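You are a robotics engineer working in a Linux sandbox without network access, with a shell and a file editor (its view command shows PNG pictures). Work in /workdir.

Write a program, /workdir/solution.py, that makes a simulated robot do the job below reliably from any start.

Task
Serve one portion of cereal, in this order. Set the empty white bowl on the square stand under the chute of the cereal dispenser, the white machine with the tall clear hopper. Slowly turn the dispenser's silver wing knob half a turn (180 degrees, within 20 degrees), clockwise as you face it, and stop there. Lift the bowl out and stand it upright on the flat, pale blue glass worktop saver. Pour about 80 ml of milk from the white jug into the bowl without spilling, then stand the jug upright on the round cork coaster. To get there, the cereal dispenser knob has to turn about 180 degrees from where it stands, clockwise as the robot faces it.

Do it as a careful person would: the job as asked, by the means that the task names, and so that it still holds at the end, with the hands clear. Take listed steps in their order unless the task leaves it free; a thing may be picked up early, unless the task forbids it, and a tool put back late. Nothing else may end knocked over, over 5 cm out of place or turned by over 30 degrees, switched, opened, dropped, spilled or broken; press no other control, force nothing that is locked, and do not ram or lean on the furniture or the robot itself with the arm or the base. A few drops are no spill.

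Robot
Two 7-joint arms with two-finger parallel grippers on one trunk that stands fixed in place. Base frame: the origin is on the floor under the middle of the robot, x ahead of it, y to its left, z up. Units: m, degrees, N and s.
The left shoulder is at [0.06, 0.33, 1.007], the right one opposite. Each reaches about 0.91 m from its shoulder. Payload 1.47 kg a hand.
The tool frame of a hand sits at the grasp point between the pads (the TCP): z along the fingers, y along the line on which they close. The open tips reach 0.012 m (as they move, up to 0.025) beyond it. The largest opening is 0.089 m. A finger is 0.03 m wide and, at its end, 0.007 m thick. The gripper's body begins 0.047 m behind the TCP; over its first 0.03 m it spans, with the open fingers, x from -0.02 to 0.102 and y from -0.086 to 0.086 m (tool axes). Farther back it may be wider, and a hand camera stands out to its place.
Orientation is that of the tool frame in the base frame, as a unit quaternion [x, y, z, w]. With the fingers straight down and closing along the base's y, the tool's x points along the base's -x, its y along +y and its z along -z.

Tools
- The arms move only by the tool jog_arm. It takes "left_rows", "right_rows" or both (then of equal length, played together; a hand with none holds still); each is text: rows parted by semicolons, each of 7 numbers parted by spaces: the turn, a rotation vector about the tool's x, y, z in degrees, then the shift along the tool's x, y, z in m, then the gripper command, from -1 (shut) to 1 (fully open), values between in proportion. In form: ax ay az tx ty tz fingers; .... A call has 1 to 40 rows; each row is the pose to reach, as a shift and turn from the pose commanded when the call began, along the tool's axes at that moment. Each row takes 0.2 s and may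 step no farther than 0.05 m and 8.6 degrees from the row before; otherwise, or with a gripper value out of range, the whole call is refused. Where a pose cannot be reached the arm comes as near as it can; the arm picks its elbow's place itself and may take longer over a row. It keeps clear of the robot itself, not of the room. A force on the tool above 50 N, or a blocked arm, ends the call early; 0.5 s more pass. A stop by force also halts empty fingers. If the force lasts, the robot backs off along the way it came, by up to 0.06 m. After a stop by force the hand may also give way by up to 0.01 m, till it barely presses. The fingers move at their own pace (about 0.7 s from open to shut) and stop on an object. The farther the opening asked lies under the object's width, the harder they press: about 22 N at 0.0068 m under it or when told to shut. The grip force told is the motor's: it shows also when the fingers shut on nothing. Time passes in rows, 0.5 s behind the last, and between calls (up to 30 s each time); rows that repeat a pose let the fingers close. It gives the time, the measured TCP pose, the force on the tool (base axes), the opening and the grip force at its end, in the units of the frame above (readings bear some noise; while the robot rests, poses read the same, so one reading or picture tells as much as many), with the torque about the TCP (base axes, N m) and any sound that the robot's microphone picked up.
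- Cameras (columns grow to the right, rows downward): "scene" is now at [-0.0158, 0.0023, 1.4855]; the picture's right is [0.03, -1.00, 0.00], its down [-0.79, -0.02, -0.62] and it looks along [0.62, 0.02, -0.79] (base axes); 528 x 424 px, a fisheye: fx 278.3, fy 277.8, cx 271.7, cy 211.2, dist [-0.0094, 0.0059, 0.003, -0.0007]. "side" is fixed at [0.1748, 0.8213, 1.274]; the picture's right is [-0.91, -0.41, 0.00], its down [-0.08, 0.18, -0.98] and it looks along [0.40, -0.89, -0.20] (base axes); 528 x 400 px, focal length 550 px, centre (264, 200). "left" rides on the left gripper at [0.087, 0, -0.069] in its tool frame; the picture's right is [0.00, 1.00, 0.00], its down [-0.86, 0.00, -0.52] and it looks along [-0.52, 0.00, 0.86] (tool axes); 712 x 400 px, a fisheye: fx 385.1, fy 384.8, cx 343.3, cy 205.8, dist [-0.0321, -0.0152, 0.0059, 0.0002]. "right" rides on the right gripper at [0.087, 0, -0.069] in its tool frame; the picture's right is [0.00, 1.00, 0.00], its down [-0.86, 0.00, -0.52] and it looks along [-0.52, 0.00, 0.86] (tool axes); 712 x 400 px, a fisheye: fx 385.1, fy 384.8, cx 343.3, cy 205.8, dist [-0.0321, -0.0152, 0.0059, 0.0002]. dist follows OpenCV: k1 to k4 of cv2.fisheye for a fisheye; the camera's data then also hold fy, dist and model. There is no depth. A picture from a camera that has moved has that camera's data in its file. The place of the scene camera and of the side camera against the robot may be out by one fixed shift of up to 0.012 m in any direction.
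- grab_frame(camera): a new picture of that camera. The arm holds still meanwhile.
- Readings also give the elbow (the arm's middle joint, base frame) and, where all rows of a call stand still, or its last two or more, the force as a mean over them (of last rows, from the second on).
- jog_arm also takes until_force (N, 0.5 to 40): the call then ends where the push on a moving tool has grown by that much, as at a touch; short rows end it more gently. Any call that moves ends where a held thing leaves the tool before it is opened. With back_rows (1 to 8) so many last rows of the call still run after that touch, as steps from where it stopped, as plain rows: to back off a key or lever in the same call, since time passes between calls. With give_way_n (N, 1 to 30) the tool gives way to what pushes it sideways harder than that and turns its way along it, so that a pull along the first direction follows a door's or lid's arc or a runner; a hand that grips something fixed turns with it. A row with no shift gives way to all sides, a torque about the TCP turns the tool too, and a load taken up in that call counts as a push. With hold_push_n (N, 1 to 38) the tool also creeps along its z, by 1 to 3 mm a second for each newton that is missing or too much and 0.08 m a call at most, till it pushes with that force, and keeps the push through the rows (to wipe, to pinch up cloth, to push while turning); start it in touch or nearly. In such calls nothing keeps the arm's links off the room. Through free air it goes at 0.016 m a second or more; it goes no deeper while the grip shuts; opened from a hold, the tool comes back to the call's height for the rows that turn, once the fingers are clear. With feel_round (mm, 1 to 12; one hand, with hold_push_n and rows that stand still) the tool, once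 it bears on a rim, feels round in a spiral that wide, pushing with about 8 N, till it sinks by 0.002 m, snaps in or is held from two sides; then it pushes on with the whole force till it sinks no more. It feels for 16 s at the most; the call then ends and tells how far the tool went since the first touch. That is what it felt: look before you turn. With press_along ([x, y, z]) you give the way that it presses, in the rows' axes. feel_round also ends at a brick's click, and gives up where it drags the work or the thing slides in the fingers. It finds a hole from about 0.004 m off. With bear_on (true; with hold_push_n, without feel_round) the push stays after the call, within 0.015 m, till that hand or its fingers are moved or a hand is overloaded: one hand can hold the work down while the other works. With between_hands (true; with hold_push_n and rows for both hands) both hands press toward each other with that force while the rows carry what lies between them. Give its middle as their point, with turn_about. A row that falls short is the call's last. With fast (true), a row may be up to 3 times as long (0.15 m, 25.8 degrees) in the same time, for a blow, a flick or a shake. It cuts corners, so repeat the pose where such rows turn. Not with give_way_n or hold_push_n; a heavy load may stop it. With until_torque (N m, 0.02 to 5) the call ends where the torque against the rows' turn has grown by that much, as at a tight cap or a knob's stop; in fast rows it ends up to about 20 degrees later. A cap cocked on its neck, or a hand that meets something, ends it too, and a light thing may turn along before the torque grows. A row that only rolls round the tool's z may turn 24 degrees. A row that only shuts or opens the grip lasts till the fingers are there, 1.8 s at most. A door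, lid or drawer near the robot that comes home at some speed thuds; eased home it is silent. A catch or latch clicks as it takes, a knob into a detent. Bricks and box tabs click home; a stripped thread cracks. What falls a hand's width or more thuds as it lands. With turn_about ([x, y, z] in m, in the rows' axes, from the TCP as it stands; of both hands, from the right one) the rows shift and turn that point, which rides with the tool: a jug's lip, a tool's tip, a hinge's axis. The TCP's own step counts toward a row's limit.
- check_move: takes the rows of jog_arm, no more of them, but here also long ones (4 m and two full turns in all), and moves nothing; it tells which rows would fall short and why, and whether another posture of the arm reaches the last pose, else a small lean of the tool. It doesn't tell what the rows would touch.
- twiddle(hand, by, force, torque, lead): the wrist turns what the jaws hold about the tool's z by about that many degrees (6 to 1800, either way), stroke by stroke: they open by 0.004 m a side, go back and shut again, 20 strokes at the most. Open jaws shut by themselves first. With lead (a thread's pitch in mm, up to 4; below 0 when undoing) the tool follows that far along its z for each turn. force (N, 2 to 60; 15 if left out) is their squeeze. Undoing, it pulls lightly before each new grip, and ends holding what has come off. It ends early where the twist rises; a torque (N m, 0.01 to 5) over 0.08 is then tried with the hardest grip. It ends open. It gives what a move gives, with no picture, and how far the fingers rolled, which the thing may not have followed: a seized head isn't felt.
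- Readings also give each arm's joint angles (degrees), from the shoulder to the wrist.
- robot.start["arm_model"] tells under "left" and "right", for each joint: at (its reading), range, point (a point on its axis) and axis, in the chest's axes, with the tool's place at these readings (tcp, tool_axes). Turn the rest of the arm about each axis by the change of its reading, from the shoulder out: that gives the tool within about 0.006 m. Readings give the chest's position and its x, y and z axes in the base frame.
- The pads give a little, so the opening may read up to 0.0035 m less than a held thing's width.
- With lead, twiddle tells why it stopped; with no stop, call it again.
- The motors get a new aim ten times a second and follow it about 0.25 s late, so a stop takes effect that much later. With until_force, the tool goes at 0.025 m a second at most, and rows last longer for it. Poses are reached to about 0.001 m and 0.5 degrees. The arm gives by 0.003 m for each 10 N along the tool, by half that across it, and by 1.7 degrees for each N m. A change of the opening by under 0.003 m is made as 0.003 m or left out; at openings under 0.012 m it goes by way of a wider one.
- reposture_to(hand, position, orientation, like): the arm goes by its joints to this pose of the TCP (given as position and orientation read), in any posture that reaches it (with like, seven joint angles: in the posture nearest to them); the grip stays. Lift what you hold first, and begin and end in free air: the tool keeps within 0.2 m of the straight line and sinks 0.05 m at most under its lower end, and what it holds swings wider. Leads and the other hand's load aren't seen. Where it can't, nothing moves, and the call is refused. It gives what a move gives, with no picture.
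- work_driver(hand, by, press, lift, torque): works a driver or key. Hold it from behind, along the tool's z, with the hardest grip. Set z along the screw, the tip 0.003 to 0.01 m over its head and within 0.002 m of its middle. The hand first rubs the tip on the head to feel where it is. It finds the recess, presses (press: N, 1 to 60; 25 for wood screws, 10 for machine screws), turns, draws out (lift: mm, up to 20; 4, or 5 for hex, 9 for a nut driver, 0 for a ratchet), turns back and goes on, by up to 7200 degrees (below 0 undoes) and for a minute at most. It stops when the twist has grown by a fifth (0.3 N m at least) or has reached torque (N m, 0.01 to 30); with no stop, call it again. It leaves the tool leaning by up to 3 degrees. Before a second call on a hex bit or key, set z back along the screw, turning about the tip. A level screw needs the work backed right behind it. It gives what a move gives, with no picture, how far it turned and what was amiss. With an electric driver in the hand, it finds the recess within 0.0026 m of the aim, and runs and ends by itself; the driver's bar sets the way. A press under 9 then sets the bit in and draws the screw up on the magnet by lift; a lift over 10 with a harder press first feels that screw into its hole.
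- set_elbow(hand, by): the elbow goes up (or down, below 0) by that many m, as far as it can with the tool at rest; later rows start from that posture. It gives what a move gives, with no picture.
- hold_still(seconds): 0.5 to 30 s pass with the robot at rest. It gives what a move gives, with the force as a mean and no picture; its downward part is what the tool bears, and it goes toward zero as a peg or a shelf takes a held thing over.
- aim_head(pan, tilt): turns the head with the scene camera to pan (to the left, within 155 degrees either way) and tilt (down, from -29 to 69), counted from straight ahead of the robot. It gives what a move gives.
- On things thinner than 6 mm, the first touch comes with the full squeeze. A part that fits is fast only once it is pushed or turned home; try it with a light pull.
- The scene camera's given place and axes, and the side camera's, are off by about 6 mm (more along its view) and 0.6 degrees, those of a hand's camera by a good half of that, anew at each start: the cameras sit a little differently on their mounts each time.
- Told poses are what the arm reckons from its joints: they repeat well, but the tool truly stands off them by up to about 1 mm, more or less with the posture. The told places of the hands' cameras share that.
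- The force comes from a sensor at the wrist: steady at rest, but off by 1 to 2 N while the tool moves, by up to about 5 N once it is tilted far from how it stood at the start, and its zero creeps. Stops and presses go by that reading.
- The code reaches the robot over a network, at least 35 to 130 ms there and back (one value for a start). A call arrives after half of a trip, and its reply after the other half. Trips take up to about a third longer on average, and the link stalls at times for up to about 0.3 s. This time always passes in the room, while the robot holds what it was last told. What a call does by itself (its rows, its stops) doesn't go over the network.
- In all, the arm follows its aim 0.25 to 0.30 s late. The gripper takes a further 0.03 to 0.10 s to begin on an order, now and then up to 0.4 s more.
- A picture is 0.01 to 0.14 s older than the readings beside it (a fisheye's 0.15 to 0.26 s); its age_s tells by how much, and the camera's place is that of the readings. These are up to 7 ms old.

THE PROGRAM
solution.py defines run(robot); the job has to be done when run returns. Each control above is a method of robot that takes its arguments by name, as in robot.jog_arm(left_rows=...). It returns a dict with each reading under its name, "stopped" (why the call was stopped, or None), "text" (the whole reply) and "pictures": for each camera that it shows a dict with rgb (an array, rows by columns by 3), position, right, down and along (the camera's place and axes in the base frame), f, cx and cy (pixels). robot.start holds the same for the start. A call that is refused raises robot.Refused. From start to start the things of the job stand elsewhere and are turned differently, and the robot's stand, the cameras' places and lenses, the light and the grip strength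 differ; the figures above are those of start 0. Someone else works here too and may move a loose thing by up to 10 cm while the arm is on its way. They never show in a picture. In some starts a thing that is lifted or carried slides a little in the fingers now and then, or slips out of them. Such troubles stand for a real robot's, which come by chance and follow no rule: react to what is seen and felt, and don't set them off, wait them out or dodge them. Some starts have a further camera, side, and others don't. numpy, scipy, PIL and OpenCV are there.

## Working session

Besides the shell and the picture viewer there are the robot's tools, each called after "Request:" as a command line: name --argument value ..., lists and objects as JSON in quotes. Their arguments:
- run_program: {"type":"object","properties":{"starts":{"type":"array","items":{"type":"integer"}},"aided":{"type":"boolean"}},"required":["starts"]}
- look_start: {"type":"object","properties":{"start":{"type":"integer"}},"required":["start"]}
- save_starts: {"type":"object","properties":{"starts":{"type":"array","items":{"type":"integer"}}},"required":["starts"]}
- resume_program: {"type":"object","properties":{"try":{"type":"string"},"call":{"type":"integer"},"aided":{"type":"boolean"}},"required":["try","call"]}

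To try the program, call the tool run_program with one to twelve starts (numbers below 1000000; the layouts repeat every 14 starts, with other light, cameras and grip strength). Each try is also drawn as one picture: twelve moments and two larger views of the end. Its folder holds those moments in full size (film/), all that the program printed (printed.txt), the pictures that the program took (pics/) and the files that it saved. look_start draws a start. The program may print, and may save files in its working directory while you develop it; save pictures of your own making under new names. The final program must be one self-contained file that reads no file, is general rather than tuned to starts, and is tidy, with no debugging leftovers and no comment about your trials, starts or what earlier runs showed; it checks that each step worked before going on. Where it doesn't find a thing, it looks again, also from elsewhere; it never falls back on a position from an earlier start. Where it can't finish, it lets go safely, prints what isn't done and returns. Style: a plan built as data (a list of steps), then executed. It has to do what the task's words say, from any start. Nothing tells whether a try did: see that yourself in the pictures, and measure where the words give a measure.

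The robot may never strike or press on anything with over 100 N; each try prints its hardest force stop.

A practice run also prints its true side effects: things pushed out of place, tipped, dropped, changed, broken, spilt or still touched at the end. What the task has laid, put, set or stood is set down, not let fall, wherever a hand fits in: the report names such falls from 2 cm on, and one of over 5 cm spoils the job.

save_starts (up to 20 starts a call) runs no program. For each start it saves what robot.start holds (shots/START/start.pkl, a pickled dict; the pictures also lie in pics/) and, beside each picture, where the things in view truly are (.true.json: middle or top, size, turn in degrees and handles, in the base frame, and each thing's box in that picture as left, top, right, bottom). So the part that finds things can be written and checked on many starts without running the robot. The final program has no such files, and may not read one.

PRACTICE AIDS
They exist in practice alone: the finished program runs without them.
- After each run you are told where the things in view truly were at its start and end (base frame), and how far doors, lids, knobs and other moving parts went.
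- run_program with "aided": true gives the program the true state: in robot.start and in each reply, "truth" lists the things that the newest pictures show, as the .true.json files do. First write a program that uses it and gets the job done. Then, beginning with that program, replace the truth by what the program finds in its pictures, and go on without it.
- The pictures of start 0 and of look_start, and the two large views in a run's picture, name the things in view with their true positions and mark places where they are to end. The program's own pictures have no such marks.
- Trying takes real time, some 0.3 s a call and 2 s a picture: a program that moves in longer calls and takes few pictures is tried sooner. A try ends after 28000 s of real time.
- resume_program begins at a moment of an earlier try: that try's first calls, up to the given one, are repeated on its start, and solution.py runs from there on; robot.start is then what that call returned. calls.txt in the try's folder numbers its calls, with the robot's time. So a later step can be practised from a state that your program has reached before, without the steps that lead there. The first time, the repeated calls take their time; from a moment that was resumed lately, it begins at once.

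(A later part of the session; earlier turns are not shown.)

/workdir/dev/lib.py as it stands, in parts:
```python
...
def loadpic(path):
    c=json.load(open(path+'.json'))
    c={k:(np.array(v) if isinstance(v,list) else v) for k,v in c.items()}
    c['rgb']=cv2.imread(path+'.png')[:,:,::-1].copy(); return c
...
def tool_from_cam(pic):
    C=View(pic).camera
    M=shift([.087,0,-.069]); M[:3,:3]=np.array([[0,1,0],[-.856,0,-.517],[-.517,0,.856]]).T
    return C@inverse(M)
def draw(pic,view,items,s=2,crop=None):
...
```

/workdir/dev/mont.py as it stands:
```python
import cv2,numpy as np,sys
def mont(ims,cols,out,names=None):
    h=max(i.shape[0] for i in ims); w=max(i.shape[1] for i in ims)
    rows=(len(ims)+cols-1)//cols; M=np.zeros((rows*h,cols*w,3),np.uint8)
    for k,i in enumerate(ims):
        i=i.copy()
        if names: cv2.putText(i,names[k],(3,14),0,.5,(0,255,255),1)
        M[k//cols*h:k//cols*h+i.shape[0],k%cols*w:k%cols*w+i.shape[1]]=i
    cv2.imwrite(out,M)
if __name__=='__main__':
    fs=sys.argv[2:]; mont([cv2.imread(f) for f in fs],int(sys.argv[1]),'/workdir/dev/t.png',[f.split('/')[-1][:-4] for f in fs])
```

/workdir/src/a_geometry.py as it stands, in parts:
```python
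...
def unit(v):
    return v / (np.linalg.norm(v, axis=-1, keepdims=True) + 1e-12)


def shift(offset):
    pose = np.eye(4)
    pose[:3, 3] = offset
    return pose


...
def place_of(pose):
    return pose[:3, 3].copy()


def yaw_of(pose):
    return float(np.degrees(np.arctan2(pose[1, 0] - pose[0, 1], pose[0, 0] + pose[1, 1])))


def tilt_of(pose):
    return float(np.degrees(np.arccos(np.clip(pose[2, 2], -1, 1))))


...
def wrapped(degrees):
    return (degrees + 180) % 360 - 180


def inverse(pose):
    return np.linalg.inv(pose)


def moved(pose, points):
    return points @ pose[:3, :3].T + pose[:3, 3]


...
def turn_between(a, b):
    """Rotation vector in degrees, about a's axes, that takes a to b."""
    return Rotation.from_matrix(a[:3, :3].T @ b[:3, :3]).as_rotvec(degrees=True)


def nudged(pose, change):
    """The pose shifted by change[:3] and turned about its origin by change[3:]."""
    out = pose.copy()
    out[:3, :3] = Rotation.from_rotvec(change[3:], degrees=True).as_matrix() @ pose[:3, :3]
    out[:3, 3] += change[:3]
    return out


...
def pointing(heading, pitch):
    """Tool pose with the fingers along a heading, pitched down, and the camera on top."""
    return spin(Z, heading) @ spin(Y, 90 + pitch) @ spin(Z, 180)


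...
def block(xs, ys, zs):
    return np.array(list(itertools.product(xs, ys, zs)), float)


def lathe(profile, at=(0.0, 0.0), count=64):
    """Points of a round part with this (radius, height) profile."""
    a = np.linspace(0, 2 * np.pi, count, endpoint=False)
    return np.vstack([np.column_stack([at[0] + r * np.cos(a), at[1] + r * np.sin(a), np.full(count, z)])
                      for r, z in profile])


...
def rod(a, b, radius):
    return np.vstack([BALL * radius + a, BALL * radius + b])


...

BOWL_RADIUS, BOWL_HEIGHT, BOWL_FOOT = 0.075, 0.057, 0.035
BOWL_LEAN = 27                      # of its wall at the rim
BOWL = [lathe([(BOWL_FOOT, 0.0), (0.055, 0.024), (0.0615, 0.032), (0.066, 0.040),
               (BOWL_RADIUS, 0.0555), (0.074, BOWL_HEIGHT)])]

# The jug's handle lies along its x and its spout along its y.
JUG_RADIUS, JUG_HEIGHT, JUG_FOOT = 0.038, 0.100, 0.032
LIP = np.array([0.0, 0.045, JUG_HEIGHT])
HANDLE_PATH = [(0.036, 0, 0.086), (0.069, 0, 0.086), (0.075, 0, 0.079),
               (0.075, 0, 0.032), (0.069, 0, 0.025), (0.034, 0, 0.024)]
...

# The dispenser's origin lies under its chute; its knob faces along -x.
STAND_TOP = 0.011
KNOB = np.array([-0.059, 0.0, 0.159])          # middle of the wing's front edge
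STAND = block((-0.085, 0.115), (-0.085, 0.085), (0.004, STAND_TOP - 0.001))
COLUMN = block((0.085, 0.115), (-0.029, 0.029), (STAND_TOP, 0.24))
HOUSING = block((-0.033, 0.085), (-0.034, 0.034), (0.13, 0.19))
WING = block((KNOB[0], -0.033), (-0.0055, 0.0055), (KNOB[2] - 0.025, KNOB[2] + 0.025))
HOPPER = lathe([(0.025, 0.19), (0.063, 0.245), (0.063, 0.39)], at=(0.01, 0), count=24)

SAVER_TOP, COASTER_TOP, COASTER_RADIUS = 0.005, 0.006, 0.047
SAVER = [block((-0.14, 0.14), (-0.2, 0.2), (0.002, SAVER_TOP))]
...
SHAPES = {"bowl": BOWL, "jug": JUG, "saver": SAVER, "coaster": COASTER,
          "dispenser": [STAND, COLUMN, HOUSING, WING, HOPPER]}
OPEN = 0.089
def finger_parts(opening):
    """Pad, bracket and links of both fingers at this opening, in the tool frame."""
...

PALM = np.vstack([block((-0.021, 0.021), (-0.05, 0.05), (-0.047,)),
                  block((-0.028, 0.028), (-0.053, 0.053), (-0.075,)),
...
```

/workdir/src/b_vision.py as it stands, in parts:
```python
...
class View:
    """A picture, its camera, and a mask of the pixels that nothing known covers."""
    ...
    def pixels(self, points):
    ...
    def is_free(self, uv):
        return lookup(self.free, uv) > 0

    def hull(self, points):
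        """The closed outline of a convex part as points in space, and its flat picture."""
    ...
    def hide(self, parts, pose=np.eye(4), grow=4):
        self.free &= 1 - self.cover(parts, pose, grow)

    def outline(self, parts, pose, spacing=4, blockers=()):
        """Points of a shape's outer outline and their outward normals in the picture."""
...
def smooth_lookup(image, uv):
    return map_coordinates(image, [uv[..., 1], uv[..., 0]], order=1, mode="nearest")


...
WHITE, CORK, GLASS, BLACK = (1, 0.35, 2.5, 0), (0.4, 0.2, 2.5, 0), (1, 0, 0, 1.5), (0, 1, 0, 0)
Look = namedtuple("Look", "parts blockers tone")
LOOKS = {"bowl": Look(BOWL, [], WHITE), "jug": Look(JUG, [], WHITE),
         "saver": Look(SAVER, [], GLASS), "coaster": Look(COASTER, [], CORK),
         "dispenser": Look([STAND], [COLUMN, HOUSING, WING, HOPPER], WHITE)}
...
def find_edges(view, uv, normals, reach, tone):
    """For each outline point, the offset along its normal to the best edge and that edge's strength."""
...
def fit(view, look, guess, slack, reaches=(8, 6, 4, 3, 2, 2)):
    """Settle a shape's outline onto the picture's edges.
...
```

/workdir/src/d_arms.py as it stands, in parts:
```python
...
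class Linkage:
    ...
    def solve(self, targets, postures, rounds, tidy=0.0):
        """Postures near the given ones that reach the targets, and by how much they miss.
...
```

View /workdir/dev/t.png

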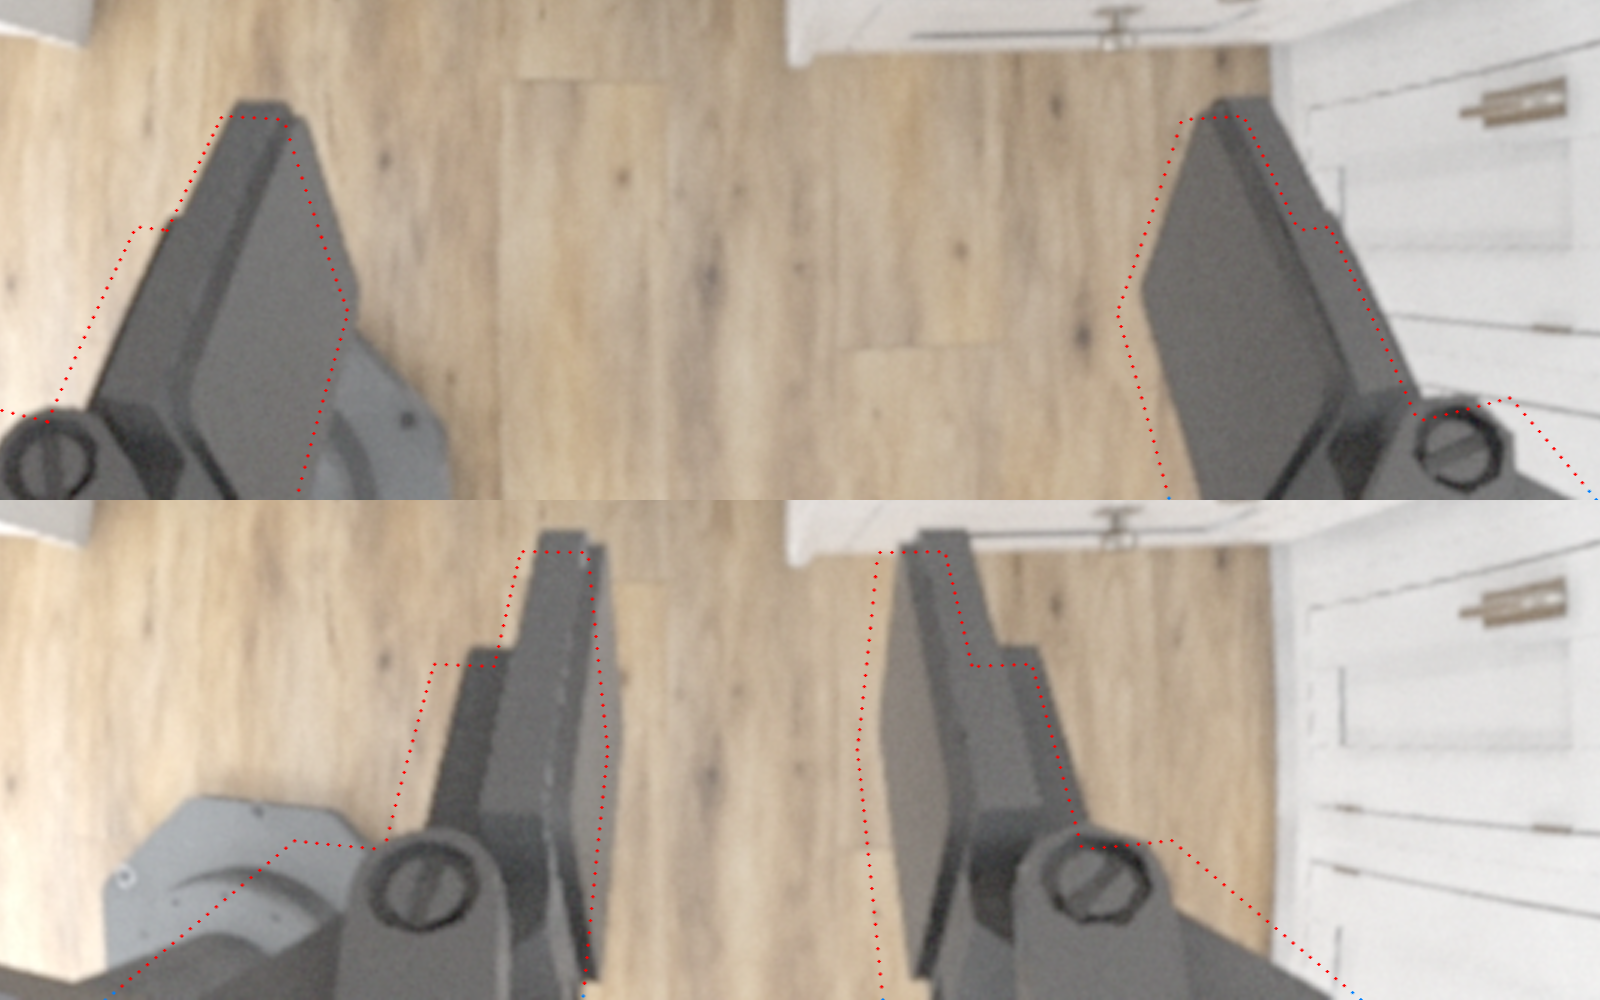

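```bash
cd /workdir && cat > dev/ba.py <<'E'
from lib import *
from scipy.optimize import least_squares
P0=dict(sx0=-.085,sx1=.115,sy=.085,sz0=.004,sz1=.010, vx=.14,vy=.2,vz=.005, cr=.047,
 br=.075,bz=.0555,b1=.066,b2=.0615,b3=.055,bf=.035,
 jr=.038,jf=.032,jz=.099,lip=.038,lipr=.007,fl=.021,fly=.031,hx=.075,hx1=.069,ht=.086,ht1=.079,hb=.025,hb1=.032,hr=.006,jo=0.,
 px=.0145,py=.0445,pt=.011,fx=.016,fy0=.0465,fy1=.0515,ft=.012,bx=.008,by=.057,bt=.001)
def shapes(p):
    g=type('P',(),p)
    path=[(0.036,0,g.ht),(g.hx1,0,g.ht),(g.hx,0,g.ht1),(g.hx,0,g.hb1),(g.hx1,0,g.hb),(.034,0,g.hb)]
    jug=[lathe([(g.jf-.002,0),(g.jf,.003),(g.jr,g.jz),(g.jr-.001,g.jz+.001)]),
      np.vstack([lathe([(g.lipr,g.jz),(g.lipr-.001,g.jz+.001)],at=(0,g.lip),count=24),block((-g.fl,g.fl),(g.fly,),(g.jz+.001,)),[[0,.036,.07]]]),
      *(rod(a,b,g.hr) for a,b in zip(path,path[1:]))]
    f=[block((-g.px,g.px),(g.py,g.fy0),(-.03,g.pt)),block((-g.fx,g.fx),(g.fy0,g.fy1),(-.03,g.ft)),block((-g.bx,g.bx),(g.fy1,g.by),(-.03,g.bt))]
    link=np.vstack([block((-.02,.02),(.04,.075),(-.023,-.06))])
    return dict(dispenser=Look([block((g.sx0,g.sx1),(-g.sy,g.sy),(g.sz0,g.sz1))],[COLUMN,HOUSING,WING,HOPPER],WHITE),
      saver=Look([block((-g.vx,g.vx),(-g.vy,g.vy),(.002,g.vz))],[],GLASS),coaster=Look([lathe([(g.cr,0),(g.cr,.006)])],[],CORK),
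      bowl=Look([lathe([(g.bf,0),(g.b3,.024),(g.b2,.032),(g.b1,.04),(g.br,g.bz),(g.br-.001,g.bz+.0015)])],[],WHITE),
      jug=Look([q+(g.jo,0,0) for q in jug],[],WHITE),fingers=Look(f+[q*(1,-1,1) for q in f],[link,link*(1,-1,1)],BLACK))
def mount(e): return nudged(np.eye(4),np.r_[e[:3]*.001,e[3:]*.1])
def attach(parts,own):
    # express each own-frame point as a blend of two vertices
    V=np.vstack(parts); out=[]
    return V
obs=[]
for s in range(21,27):
    for d in pickle.load(open(f'runs/007_start{s}/data.pkl','rb')):
        if d['cam']!='scene' and d['tag']!='30': d['key']=(s,d['cam']); obs.append(d)
keys=sorted({d['key'] for d in obs}); names=list(P0)
x=np.zeros(len(names)+6*len(keys))
def params(x): return {n:P0[n]+.001*x[i] for i,n in enumerate(names)}
def err(x,key): i=len(names)+6*keys.index(key); return x[i:i+6]
def samples(v,look,pose):
    pts,nrm=v.outline(look.parts,pose,4,look.blockers)
    I=[];off=0;best=np.full(len(pts),9.);res=np.zeros((len(pts),3))
    for part in look.parts:
        W=moved(pose,part); c,_=v.hull(W); idx=np.array([np.argmin(np.linalg.norm(W-q,axis=1)) for q in c])
        a,b=c[:-1],c[1:]; t=np.clip(((pts[:,None]-a)*(b-a)).sum(-1)/(((b-a)**2).sum(-1)+1e-15),0,1)
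        dist=np.linalg.norm(a+t[...,None]*(b-a)-pts[:,None],axis=2); k=dist.argmin(1); r=np.arange(len(pts)); m=dist[r,k]<best
        best[m]=dist[r,k][m]; res[m]=np.c_[idx[k]+off,idx[k+1]+off,t[r,k]][m]; off+=len(part)
    return pts,nrm,res[:,0].astype(int),res[:,1].astype(int),res[:,2:]
for it,reach in enumerate((10,8,5,3,2,2)):
    S=shapes(params(x)); dS=[]
    for i in range(len(names)):
        y=x.copy(); y[i]+=.1; S2=shapes(params(y)); dS.append({n:(np.vstack(S2[n].parts)-np.vstack(S[n].parts))*10 for n in S})
    A=[];b=[];w=[];lab=[]
    for d in obs:
        e=err(x,d['key']); tool=d['pose'][d['cam']]
        items=[('fingers',tool)] if d['tag']=='open' else []
        items+=list(d['truth'].items())
        for n,pose in items:
            v=View(d['pic'],mount(e))
            if n!='fingers':
                v.hide(finger_parts(OPEN),tool,8)
                if (unit(place_of(pose)-v.camera[:3,3])@v.camera[:3,2])<.6: continue
                for m,q in d['truth'].items():
                    if m!=n and m in('jug','bowl'): v.hide(SHAPES[m],q)
            pts,nrm,i0,i1,t=samples(v,S[n],pose); uv=v.pixels(pts); ok=v.is_free(uv)
            if ok.sum()<15: continue
            pts,nrm,i0,i1,t,uv=pts[ok],nrm[ok],i0[ok],i1[ok],t[ok],uv[ok]
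            o,st=find_edges(v,uv,nrm,reach,S[n].tone); J=np.zeros((len(o),len(x)))
            for i in range(len(names)):
                dv=dS[i][n]
                if np.abs(dv).max()>0: J[:,i]=((v.pixels(pts+.1*(dv[i0]*(1-t)+dv[i1]*t)@pose[:3,:3].T)-uv)*nrm).sum(1)*10
            C=v.camera@inverse(mount(e)); k=len(names)+6*keys.index(d['key'])
            for i in range(6):
                v.camera=C@mount(e+.1*np.eye(6)[i]); J[:,k+i]=((v.pixels(pts)-uv)*nrm).sum(1)*10
            A.append(J);b.append(o);w.append(np.clip(st/.25,0,1)*(1 if n=='fingers' else .3)); lab+= [n]*len(o)
    A=np.vstack(A);b=np.concatenate(b);w=np.concatenate(w);lab=np.array(lab); st=np.zeros(len(x))
    prior=np.r_[np.full(len(names),1.),np.full(len(x)-len(names),.1)]
    for _ in range(6):
        t=w/(1+((b-A@st)/(.3*reach))**2); st=np.linalg.solve(A.T@(t[:,None]*A)+np.diag(prior),A.T@(t*b)-prior*x)
    x+=st; r=b-A@st
    print(it,{n:round(float(np.median(np.abs(r[lab==n]))),2) for n in S})
print({k:round(v,4) for k,v in params(x).items()})
for k in keys: print(k,err(x,k).round(1))
pickle.dump((params(x),{k:mount(err(x,k)) for k in keys}),open('dev/ba.pkl','wb'))
E
python3 dev/ba.py
```

```text
0 {'dispenser': 0.54, 'saver': 0.49, 'coaster': 0.5, 'bowl': 0.63, 'jug': 0.83, 'fingers': 1.03}
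1 {'dispenser': 0.52, 'saver': 0.47, 'coaster': 0.45, 'bowl': 0.59, 'jug': 0.67, 'fingers': 0.54}
2 {'dispenser': 0.5, 'saver': 0.45, 'coaster': 0.44, 'bowl': 0.56, 'jug': 0.66, 'fingers': 0.29}
3 {'dispenser': 0.49, 'saver': 0.43, 'coaster': 0.45, 'bowl': 0.55, 'jug': 0.66, 'fingers': 0.23}
4 {'dispenser': 0.47, 'saver': 0.4, 'coaster': 0.45, 'bowl': 0.56, 'jug': 0.66, 'fingers': 0.2}
5 {'dispenser': 0.46, 'saver': 0.4, 'coaster': 0.45, 'bowl': 0.55, 'jug': 0.66, 'fingers': 0.2}
{'sx0': np.float64(-0.0847), 'sx1': np.float64(0.1141), 'sy': np.float64(0.0845), 'sz0': np.float64(0.0025), 'sz1': np.float64(0.0095), 'vx': np.float64(0.14), 'vy': np.float64(0.2), 'vz': np.float64(0.0041), 'cr': np.float64(0.0468), 'br': np.float64(0.075), 'bz': np.float64(0.0549), 'b1': np.float64(0.066), 'b2': np.float64(0.0615), 'b3': np.float64(0.0578), 'bf': np.float64(0.034), 'jr': np.float64(0.0382), 'jf': np.float64(0.0322), 'jz': np.float64(0.0998), 'lip': np.float64(0.0379), 'lipr': np.float64(0.008), 'fl': np.float64(0.0215), 'fly': np.float64(0.0315), 'hx': np.float64(0.0717), 'hx1': np.float64(0.066), 'ht': np.float64(0.0862), 'ht1': np.float64(0.0782), 'hb': np.float64(0.0264), 'hb1': np.float64(0.0327), 'hr': np.float64(0.006), 'jo': np.float64(-0.0), 'px': np.float64(0.0137), 'py': np.float64(0.0441), 'pt': np.float64(0.0103), 'fx': np.float64(0.0158), 'fy0': np.float64(0.045), 'fy1': np.float64(0.0515), 'ft': np.float64(0.0098), 'bx': np.float64(0.0078), 'by': np.float64(0.0584), 'bt': np.float64(0.0007)}
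(21, 'left') [ 3.4 -1.9  1.6 -1.5  0.7  1.1]
(21, 'right') [-1.9  2.8 -1.5  0.8 -2.4 -1. ]
(22, 'left') [ 0.6 -1.3  6.5 -1.6  2.5  1.6]
(22, 'right') [-0.1 -4.8 -6.7 -4.1  2.6 -2. ]
(23, 'left') [ 1.1  2.8 -2.7 -4.6 -1.1  4. ]
(23, 'right') [-0.8 -2.5  0.8  0.8  3.4 -0.7]
(24, 'left') [-1.5 -1.2  1.3 -0.8 -1.4 -1.7]
(24, 'right') [-0.1  1.  -5.4 -1.6 -1.   3.5]
(25, 'left') [ 0.3 -2.6 -2.5 -3.4  1.   0. ]
(25, 'right') [-1.8 -1.2  3.2 -0.9 -1.3 -2.4]
(26, 'left') [ 0.7  1.9 -6.3 -2.  -1.3 -3.3]
(26, 'right') [ 0.5 -3.6 -3.6  1.1  0.2  2.2]
```

```bash
cd /workdir && python3 - <<'E'
import re
s=open('src/a_geometry.py').read()
s=s.replace('''BOWL = [lathe([(BOWL_FOOT, 0.0), (0.055, 0.024), (0.0615, 0.032), (0.066, 0.040),
               (BOWL_RADIUS, 0.0555), (0.074, BOWL_HEIGHT)])]''','''BOWL = [lathe([(BOWL_FOOT, 0.0), (0.0578, 0.024), (BOWL_RADIUS, 0.055), (0.074, BOWL_HEIGHT - 0.0005)])]''')
s=s.replace("0.075, 0.057, 0.035","0.075, 0.057, 0.034")
s=s.replace("0.038, 0.100, 0.032","0.0382, 0.1008, 0.0322").replace("np.array([0.0, 0.045, JUG_HEIGHT])","np.array([0.0, 0.0455, JUG_HEIGHT])")
a=s.index("HANDLE_PATH = ["); b=s.index("# The dispenser's origin")
s=s[:a]+'''HANDLE_PATH = [(0.036, 0, 0.086), (0.066, 0, 0.086), (0.0717, 0, 0.078),
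               (0.0717, 0, 0.033), (0.066, 0, 0.0264), (0.034, 0, 0.0264)]
JUG = [lathe([(JUG_FOOT - 0.002, 0.0), (JUG_FOOT, 0.003), (JUG_RADIUS, 0.0998), (0.0372, JUG_HEIGHT)]),
       np.vstack([lathe([(0.008, 0.0998), (0.007, JUG_HEIGHT)], at=(0, 0.038), count=24),
                  block((-0.0215, 0.0215), (0.0315,), (JUG_HEIGHT,)), [[0, 0.036, 0.07]]]),
       *(rod(a, b, 0.006) for a, b in zip(HANDLE_PATH, HANDLE_PATH[1:]))]

'''+s[b:]
s=s.replace("STAND = block((-0.085, 0.115), (-0.085, 0.085), (0.004, STAND_TOP - 0.001))","STAND = block((-0.0847, 0.114), (-0.0845, 0.0845), (0.0025, 0.0095))")
s=s.replace("SAVER_TOP, COASTER_TOP, COASTER_RADIUS = 0.005, 0.006, 0.047","SAVER_TOP, COASTER_TOP, COASTER_RADIUS = 0.0045, 0.006, 0.0468")
s=s.replace('''PALM = np.vstack''','''def both_sides(parts):
    return parts + [part * (1, -1, 1) for part in parts]


# The open fingers' ends, as their own camera sees them, and the links that hide their roots.
FINGER_ENDS = both_sides([block((-0.0137, 0.0137), (0.0441, 0.045), (-0.03, 0.0103)),
                          block((-0.0158, 0.0158), (0.045, 0.0515), (-0.03, 0.0098)),
                          block((-0.0078, 0.0078), (0.0515, 0.0584), (-0.03, 0.0007))])
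FINGER_LINKS = both_sides([block((-0.02, 0.02), (0.04, 0.075), (-0.06, -0.023))])

PALM = np.vstack''')
open('src/a_geometry.py','w').write(s)
E
cat > dev/t9.py <<'E'
from lib import *
_,M=pickle.load(open('dev/ba.pkl','rb'))
def calibrate(pic,tool):
    view=View(pic); own=inverse(view.camera)@tool; ray=view.camera[:3,:3]
    # work in the camera's frame, so that the slack is along and about its own axes
    view.camera=np.eye(4)
    look=Look([moved(own,p) for p in FINGER_ENDS],[moved(own,p) for p in FINGER_LINKS],BLACK)
    s=fit(view,look,np.eye(4),(.0022,.0022,.004,.25,.25,.25),reaches=(24,16,10,6,4,3,2,2))
    return inverse(s.pose),s
E1=[];ims=[]
for s in range(21,27):
    D=pickle.load(open(f'runs/007_start{s}/data.pkl','rb')); C={}
    for d in D:
        c=d['cam']
        if d['tag']=='open':
            C[c],sg=calibrate(d['pic'],d['pose'][c]); e=inverse(M[s,c])@C[c]
            print(s,c,(place_of(e)*1000).round(1),turn_between(np.eye(4),e).round(2),round(sg.support,2),sg.seen)
        n={'jug far':'jug','jug near':'jug','coaster':'coaster','saver':'saver','stand':'dispenser','bowl':'bowl','knob':'dispenser'}.get(d['tag'])
        if n:
            v=View(d['pic'],C[c]); v.hide(finger_parts(OPEN),d['pose'][c],6); T=d['truth'][n]
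            if n=='dispenser': v.hide(JUG,d['truth']['jug'])
            r=fit(v,LOOKS[n],nudged(T,np.array([.002,-.002,0,0,0,2])),(.01,.01,.0005,0,0,5 if n not in('bowl','coaster') else 0))
            print('     ',d['tag'],((r.pose-T)[:3,3]*1000).round(1),round(wrapped(yaw_of(r.pose)-yaw_of(T)),1),round(r.support,2),round(r.seen,2),end=';')
            if s==23 and d['tag'] in('jug near','bowl','knob','stand'): ims.append(draw(d['pic'],v,[(LOOKS[n],r.pose)]+([(LOOKS['jug'],d['truth']['jug'])] if d['tag']=='stand' else []),2,crop=12))
    print()
H=max(i.shape[0] for i in ims); 
row=lambda L:np.hstack([np.pad(i,((0,max(j.shape[0] for j in L)-i.shape[0]),(0,0),(0,0))) for i in L])
a,b=row(ims[:2]+ims[4:]),row(ims[2:4]); W=max(a.shape[1],b.shape[1])
cv2.imwrite('dev/t.png',np.vstack([np.pad(i,((0,0),(0,W-i.shape[1]),(0,0))) for i in(a,b)]))
E
python3 dev/t9.py | sed 's/  */ /g'
```

```text
21 left [-0.3 0.3 -0.1] [ 0.2 0.13 -0.02] 0.94 0.9022988505747126
21 right [-0.2 -0.4 0.3] [-0.12 0.24 0.27] 0.9 0.976878612716763
 jug far [ 1. -1.8 0.2] -0.2 1.0 1.0; jug near [ 0.8 -1.1 -0.5] -0.1 1.0 1.0; coaster [-0.2 -1.5 0.4] 2.0 1.0 1.0; saver [-0.1 -1.9 -0.9] -0.3 1.0 0.83; stand [ 0.4 -2.5 0. ] -0.2 0.99 1.0; bowl [ 1.2 -0.7 0.3] 2.0 1.0 1.0; stand [ 0.4 -0.9 0.5] 0.0 0.99 1.0; knob [ 0.3 -1.1 0.3] -0.1 0.99 0.81;
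22 left [ 0.1 0.3 -0.1] [ 0.19 -0.07 -0.06] 0.94 0.8548387096774194
22 right [ 0.7 1. -0.4] [ 0.45 -0.24 0.16] 0.9 0.9316770186335404
 jug far [0.5 0.2 0.5] -0.1 0.99 1.0; jug near [0.2 0. 0.5] -0.1 0.98 1.0; coaster [0.7 0.2 0.3] 2.0 1.0 1.0; saver [2.3 1.4 0.8] -0.1 1.0 0.87; stand [-0.4 2.2 0.5] -0.0 0.99 1.0; bowl [1. 0.9 0.8] 2.0 1.0 1.0; stand [ 0.2 -1.3 0.5] 0.1 1.0 1.0; knob [-0.5 0. 0.6] 0.2 0.98 1.0;
23 left [-0.5 0.7 -0.2] [ 0.34 0.15 -0.13] 0.95 1.0
23 right [0.7 0.1 0.1] [ 0.01 -0.3 0.08] 0.89 0.8837209302325582
 jug far [-1. 0.1 -0.1] -0.1 1.0 1.0; jug near [-0.7 1.1 -0.5] 0.1 1.0 1.0; coaster [0.3 1.4 0.5] 2.0 1.0 1.0; saver [ 0.3 1.8 -0.1] -0.1 1.0 0.86; stand [-2.7 2.6 0.3] 0.1 0.99 1.0; bowl [ 0.4 0.4 -0.1] 2.0 1.0 1.0; stand [ 0.3 -1. 0.4] 0.2 1.0 1.0; knob [ 2.3 -0.4 0.6] 0.0 0.94 1.0;
24 left [-0.2 0.2 -0. ] [0.12 0.09 0.01] 0.95 0.8977272727272727
24 right [-0.4 0.3 -0.1] [ 0.1 0.09 -0.15] 0.83 1.0
 jug far [-0.1 0.7 0.4] 0.2 0.99 1.0; jug near [-0.5 2. 0.5] 0.1 1.0 0.93; coaster [-0.5 -0.1 0.6] 2.0 1.0 1.0; saver [ 0.5 -0. 0.9] 0.1 1.0 0.84; stand [-0.1 0. 0.2] 0.2 0.99 1.0; bowl [ 0.6 -0.5 -0.2] 2.0 1.0 1.0; stand [ 0.2 -1.2 0.2] 0.1 0.99 1.0; knob [ 0.4 1.6 -0.2] 0.1 0.95 0.94;
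25 left [ 0. 0.6 -0.3] [0.35 0.01 0.01] 0.95 0.9285714285714286
25 right [0.1 0.2 0.1] [ 0.1 -0.01 0.06] 0.87 0.8715083798882681
 jug far [ 0.1 -0.2 0. ] -0.2 0.96 1.0; jug near [ 0.2 -0.4 -0.5] -0.2 0.99 1.0; coaster [ 0.3 -0.8 0.3] 2.0 1.0 1.0; saver [ 0.7 0.2 -0.1] 0.0 1.0 0.86; stand [-0.7 0.2 0.3] 0.1 0.99 1.0; bowl [ 0.9 -1.5 0.8] 2.0 1.0 1.0; stand [ 0.8 -1.5 0.4] 0.0 0.99 1.0; knob [1.4 0.4 0.5] 0.1 0.98 0.96;
26 left [-0.2 0.2 -0. ] [ 0.15 0.06 -0.06] 0.95 1.0
26 right [-0.2 -0.1 0.1] [-0.02 0.06 -0.06] 0.91 0.9036144578313253
 jug far [-0.1 0.1 -0.2] -0.3 0.99 1.0; jug near [ 0.1 0.5 -0.4] -0.2 0.99 1.0; coaster [ 0.1 -0.5 0.4] 2.0 1.0 1.0; saver [-0. -0.2 -0.5] 0.1 1.0 0.87; stand [-2.6 0.6 -0.5] 0.5 0.98 1.0; bowl [ 0.9 -0. 0.7] 2.0 1.0 1.0; stand [ 1.2 1.1 -0.2] 0.2 0.98 1.0; knob [ 0.5 -0.9 0.4] 0.0 0.95 1.0;
```

View /workdir/dev/t.png

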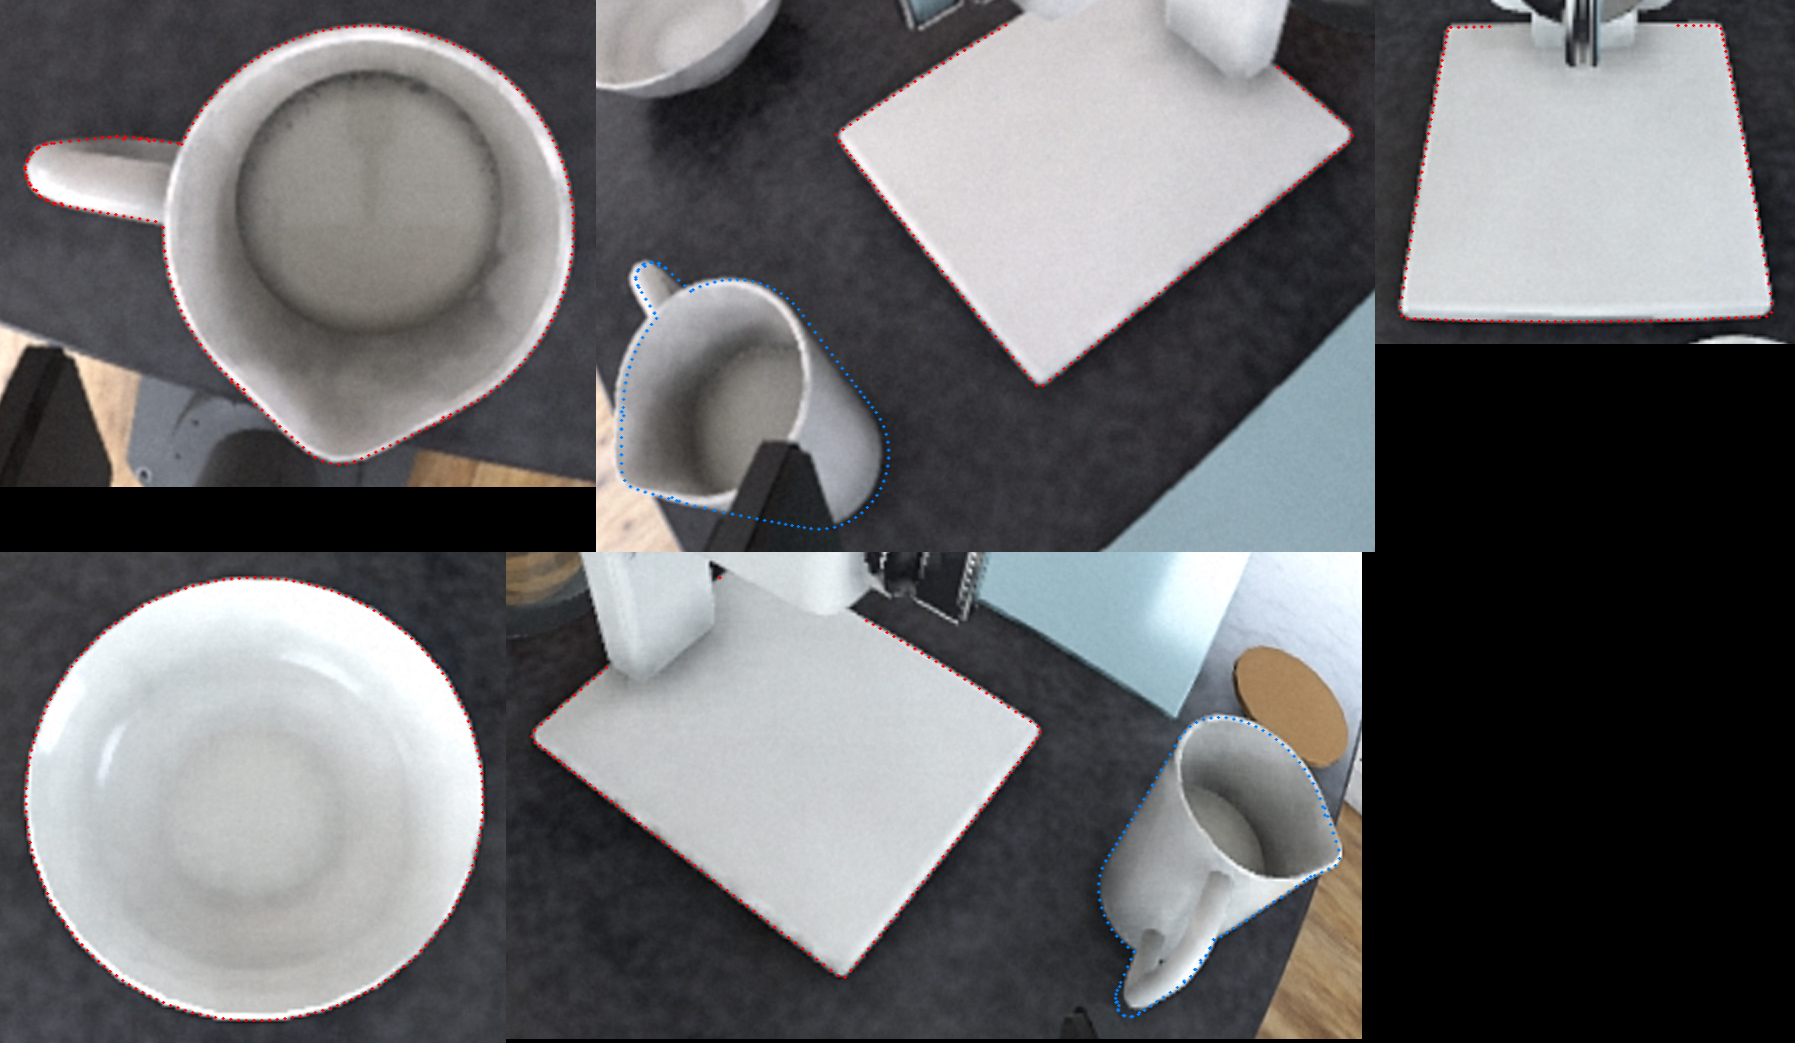

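```bash
cd /workdir && cat >> dev/lib.py <<'E'
def calibrate0(pic,tool):
    view=View(pic); own=inverse(view.camera)@tool; view.camera=np.eye(4)
    look=Look([moved(own,p) for p in FINGER_ENDS],[moved(own,p) for p in FINGER_LINKS],BLACK)
    return inverse(fit(view,look,np.eye(4),(.0022,.0022,.004,.25,.25,.25),reaches=(24,16,10,6,4,3,2,2)).pose)
def tiles(ims,cols):
    H=max(i.shape[0] for i in ims);W=max(i.shape[1] for i in ims)
    ims=[np.pad(i if i.ndim==3 else np.dstack([i]*3),((0,H-i.shape[0]+2),(0,W-i.shape[1]+2),(0,0))) for i in ims]
    ims+=[ims[0]*0]*(-len(ims)%cols)
    cv2.imwrite('/workdir/dev/t.png',np.vstack([np.hstack(ims[i:i+cols]) for i in range(0,len(ims),cols)]))
E
cat > dev/t10.py <<'E'
from lib import *
_,M=pickle.load(open('dev/ba.pkl','rb'))
zs=np.arange(.1,0,-.0005); A=np.radians(np.arange(0,360,1.))
ims=[]
for s in range(21,27):
    for d in pickle.load(open(f'runs/007_start{s}/data.pkl','rb')):
        c=d['cam']
        if d['tag'] in('jug far','jug near','stand'):
            v=View(d['pic'],M[s,c]); v.hide(finger_parts(OPEN),d['pose'][c],6)
            r=fit(v,LOOKS['jug'],d['truth']['jug'],(.003,.003,.0005,0,0,2))
            R=.0322+.006*zs/.1-.003
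            P=np.stack([R[:,None]*np.cos(A),R[:,None]*np.sin(A),zs[:,None]+0*A],-1)
            g=smooth_lookup(v.light,v.pixels(moved(r.pose,P)))
            im=np.dstack([g]*3).clip(0,255).astype(np.uint8); im[::20,:12]=(0,0,255); ims.append(im)
tiles(ims,4)
E
python3 dev/t10.py
```

```text
(no output)
```

View /workdir/dev/t.png

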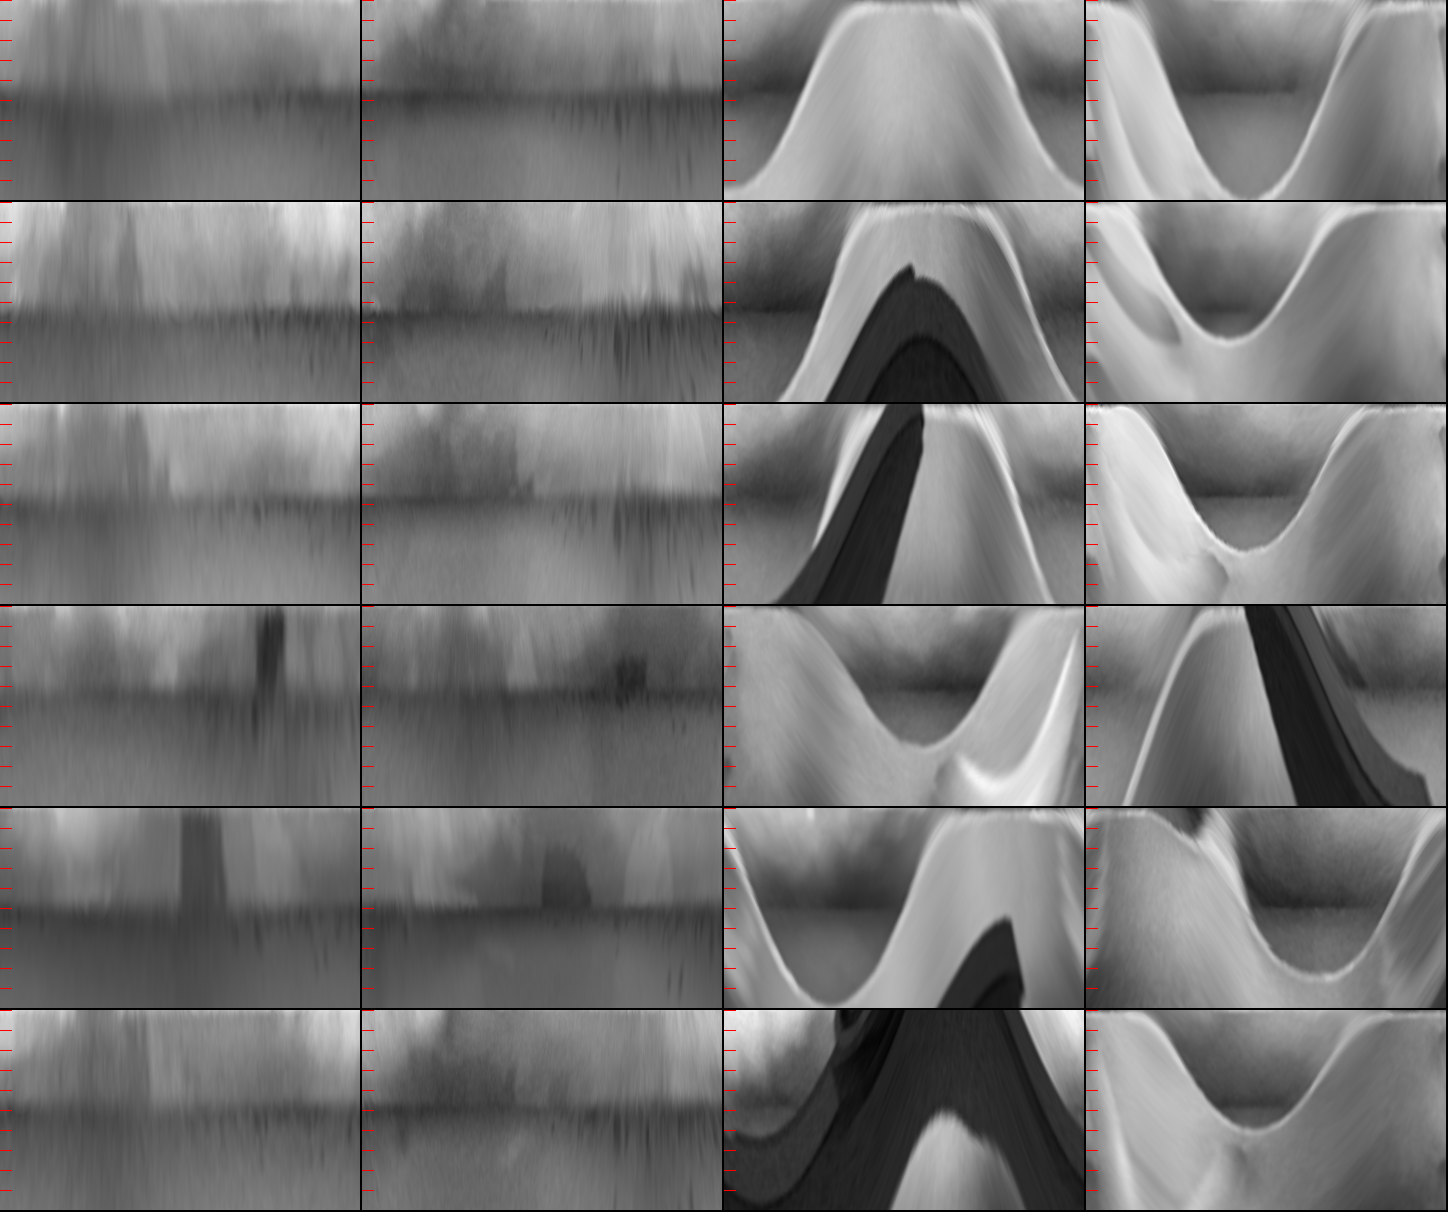

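```bash
cd /workdir && ls runs/005_start0/pics runs/006_start0/pics | grep right.png | tr '\n' ' '; cat runs/006_start0/printed.txt | grep -E "TILT|^\[|milk" | cut -c1-150; cat > dev/t11.py <<'E'
from lib import *
g=np.arange(-.04,.04,.0005)+.00025; z=np.arange(.004,.1,.0005)+.00025
Xg,Yg,Zg=np.meshgrid(g,g,z,indexing='ij'); ins=np.hypot(Xg,Yg)<.0292+.06*Zg
y,zz=Yg[ins],Zg[ins]
print([(h,round((zz<h).sum()*.125e-3)) for h in(.02,.025,.03,.04,.046,.05,.053,.057,.06)])
for ly in (.042,.044):
  print([(t,round((((zz-.1)*np.cos(np.radians(t))-(y-ly)*np.sin(np.radians(t)))<0).sum()*.125e-3)) for t in(40,44,48,52,56,60,64,68,72,76,80)])
zs=np.arange(.1,0,-.0005); A=np.radians(np.arange(0,360,1.))
p0=loadpic('runs/002_start0/pics/000_right'); C=calibrate0(p0,tool_from_cam(p0)); print(place_of(C))
ims=[]
hold=inverse(shift([-.004*np.cos(np.radians(35)),-.004*np.sin(np.radians(35)),.055])@pointing(35,15))
for f in ['runs/005_start0/pics/117_right','runs/006_start0/pics/174_right']:
    p=loadpic(f); T=tool_from_cam(p); v=View(p,C); v.hide(finger_parts(.073),T,6)
    r=fit(v,LOOKS['jug'],T@hold,(.004,.004,.004,3,3,4),reaches=(16,10,6,4,3,2,2)); print(r.support,r.seen,tilt_of(r.pose),place_of(inverse(T@hold)@r.pose))
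    ims.append(draw(p,v,[(LOOKS['jug'],r.pose)],1))
    R=.0292+.06*zs
    P=np.stack([R[:,None]*np.cos(A),R[:,None]*np.sin(A),zs[:,None]+0*A],-1)
    gg=smooth_lookup(v.light,v.pixels(moved(r.pose,P)))
    im=np.dstack([gg]*3).clip(0,255).astype(np.uint8); im[::20,:12]=(0,0,255); ims.append(cv2.resize(im,None,fx=2,fy=2))
tiles(ims,2)
E
python3 dev/t11.py
```

```text
088_right.png 095_right.png 098_right.png 102_right.png 108_right.png 111_right.png 117_right.png 122_right.png 128_right.png 133_right.png 137_right.png 142_right.png 147_right.png 151_right.png 156_right.png 161_right.png 167_right.png 169_right.png 174_right.png TILT 42 [-3.38, -3.42]
    {'name': 'milk jug', 'centre': [0.711, -0.394, 1.018], 'yaw': 0.0, 'tilt': 42, 'foot_top_z': [0.955, 1.08]}
TILT 48 [-3.28, -3.28]
    {'name': 'milk jug', 'centre': [0.711, -0.393, 1.023], 'yaw': 0.0, 'tilt': 48, 'foot_top_z': [0.961, 1.085]}
TILT 52 [-3.4, -3.39]
    {'name': 'milk jug', 'centre': [0.712, -0.394, 1.025], 'yaw': 0.0, 'tilt': 52, 'foot_top_z': [0.964, 1.086]}
TILT 56 [-3.26, -3.2]
    {'name': 'milk jug', 'centre': [0.711, -0.393, 1.025], 'yaw': 0.0, 'tilt': 56, 'foot_top_z': [0.966, 1.085]}
TILT 60 [-2.93, -2.88]
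    {'name': 'milk jug', 'centre': [0.711, -0.393, 1.028], 'yaw': 0.0, 'tilt': 60, 'foot_top_z': [0.97, 1.086]}
TILT 64 [-2.82, -2.75]
    {'name': 'milk jug', 'centre': [0.711, -0.392, 1.028], 'yaw': 0.0, 'tilt': 64, 'foot_top_z': [0.972, 1.084]}
TILT 68 [-2.66, -2.64]
    {'name': 'milk jug', 'centre': [0.713, -0.389, 1.03], 'yaw': -1.0, 'tilt': 67, 'foot_top_z': [0.973, 1.087]}
TILT 72 [-2.55, -2.49]
    {'name': 'milk jug', 'centre': [0.713, -0.388, 1.032], 'yaw': -1.0, 'tilt': 70, 'foot_top_z': [0.977, 1.087]}
[0.5, 0.27, -2.33]
[0.59, 0.36, -2.06]
[(0.02, 45), (0.025, 60), (0.03, 75), (0.04, 105), (0.046, 124), (0.05, 137), (0.053, 147), (0.057, 160), (0.06, 171)]
[(40, 189), (44, 172), (48, 152), (52, 130), (56, 105), (60, 81), (64, 58), (68, 39), (72, 22), (76, 9), (80, 1)]
[(40, 183), (44, 165), (48, 145), (52, 122), (56, 97), (60, 72), (64, 51), (68, 32), (72, 17), (76, 6), (80, 0)]
[-0.0003 -0.0002  0.0014]
0.9095208644866943 0.5963302752293578 1.044851778017426 [-0.0007 -0.0005 -0.0021]
0.8380986452102661 0.6012269938650306 0.6081219637055211 [ 0.0009  0.0014 -0.0017]
```

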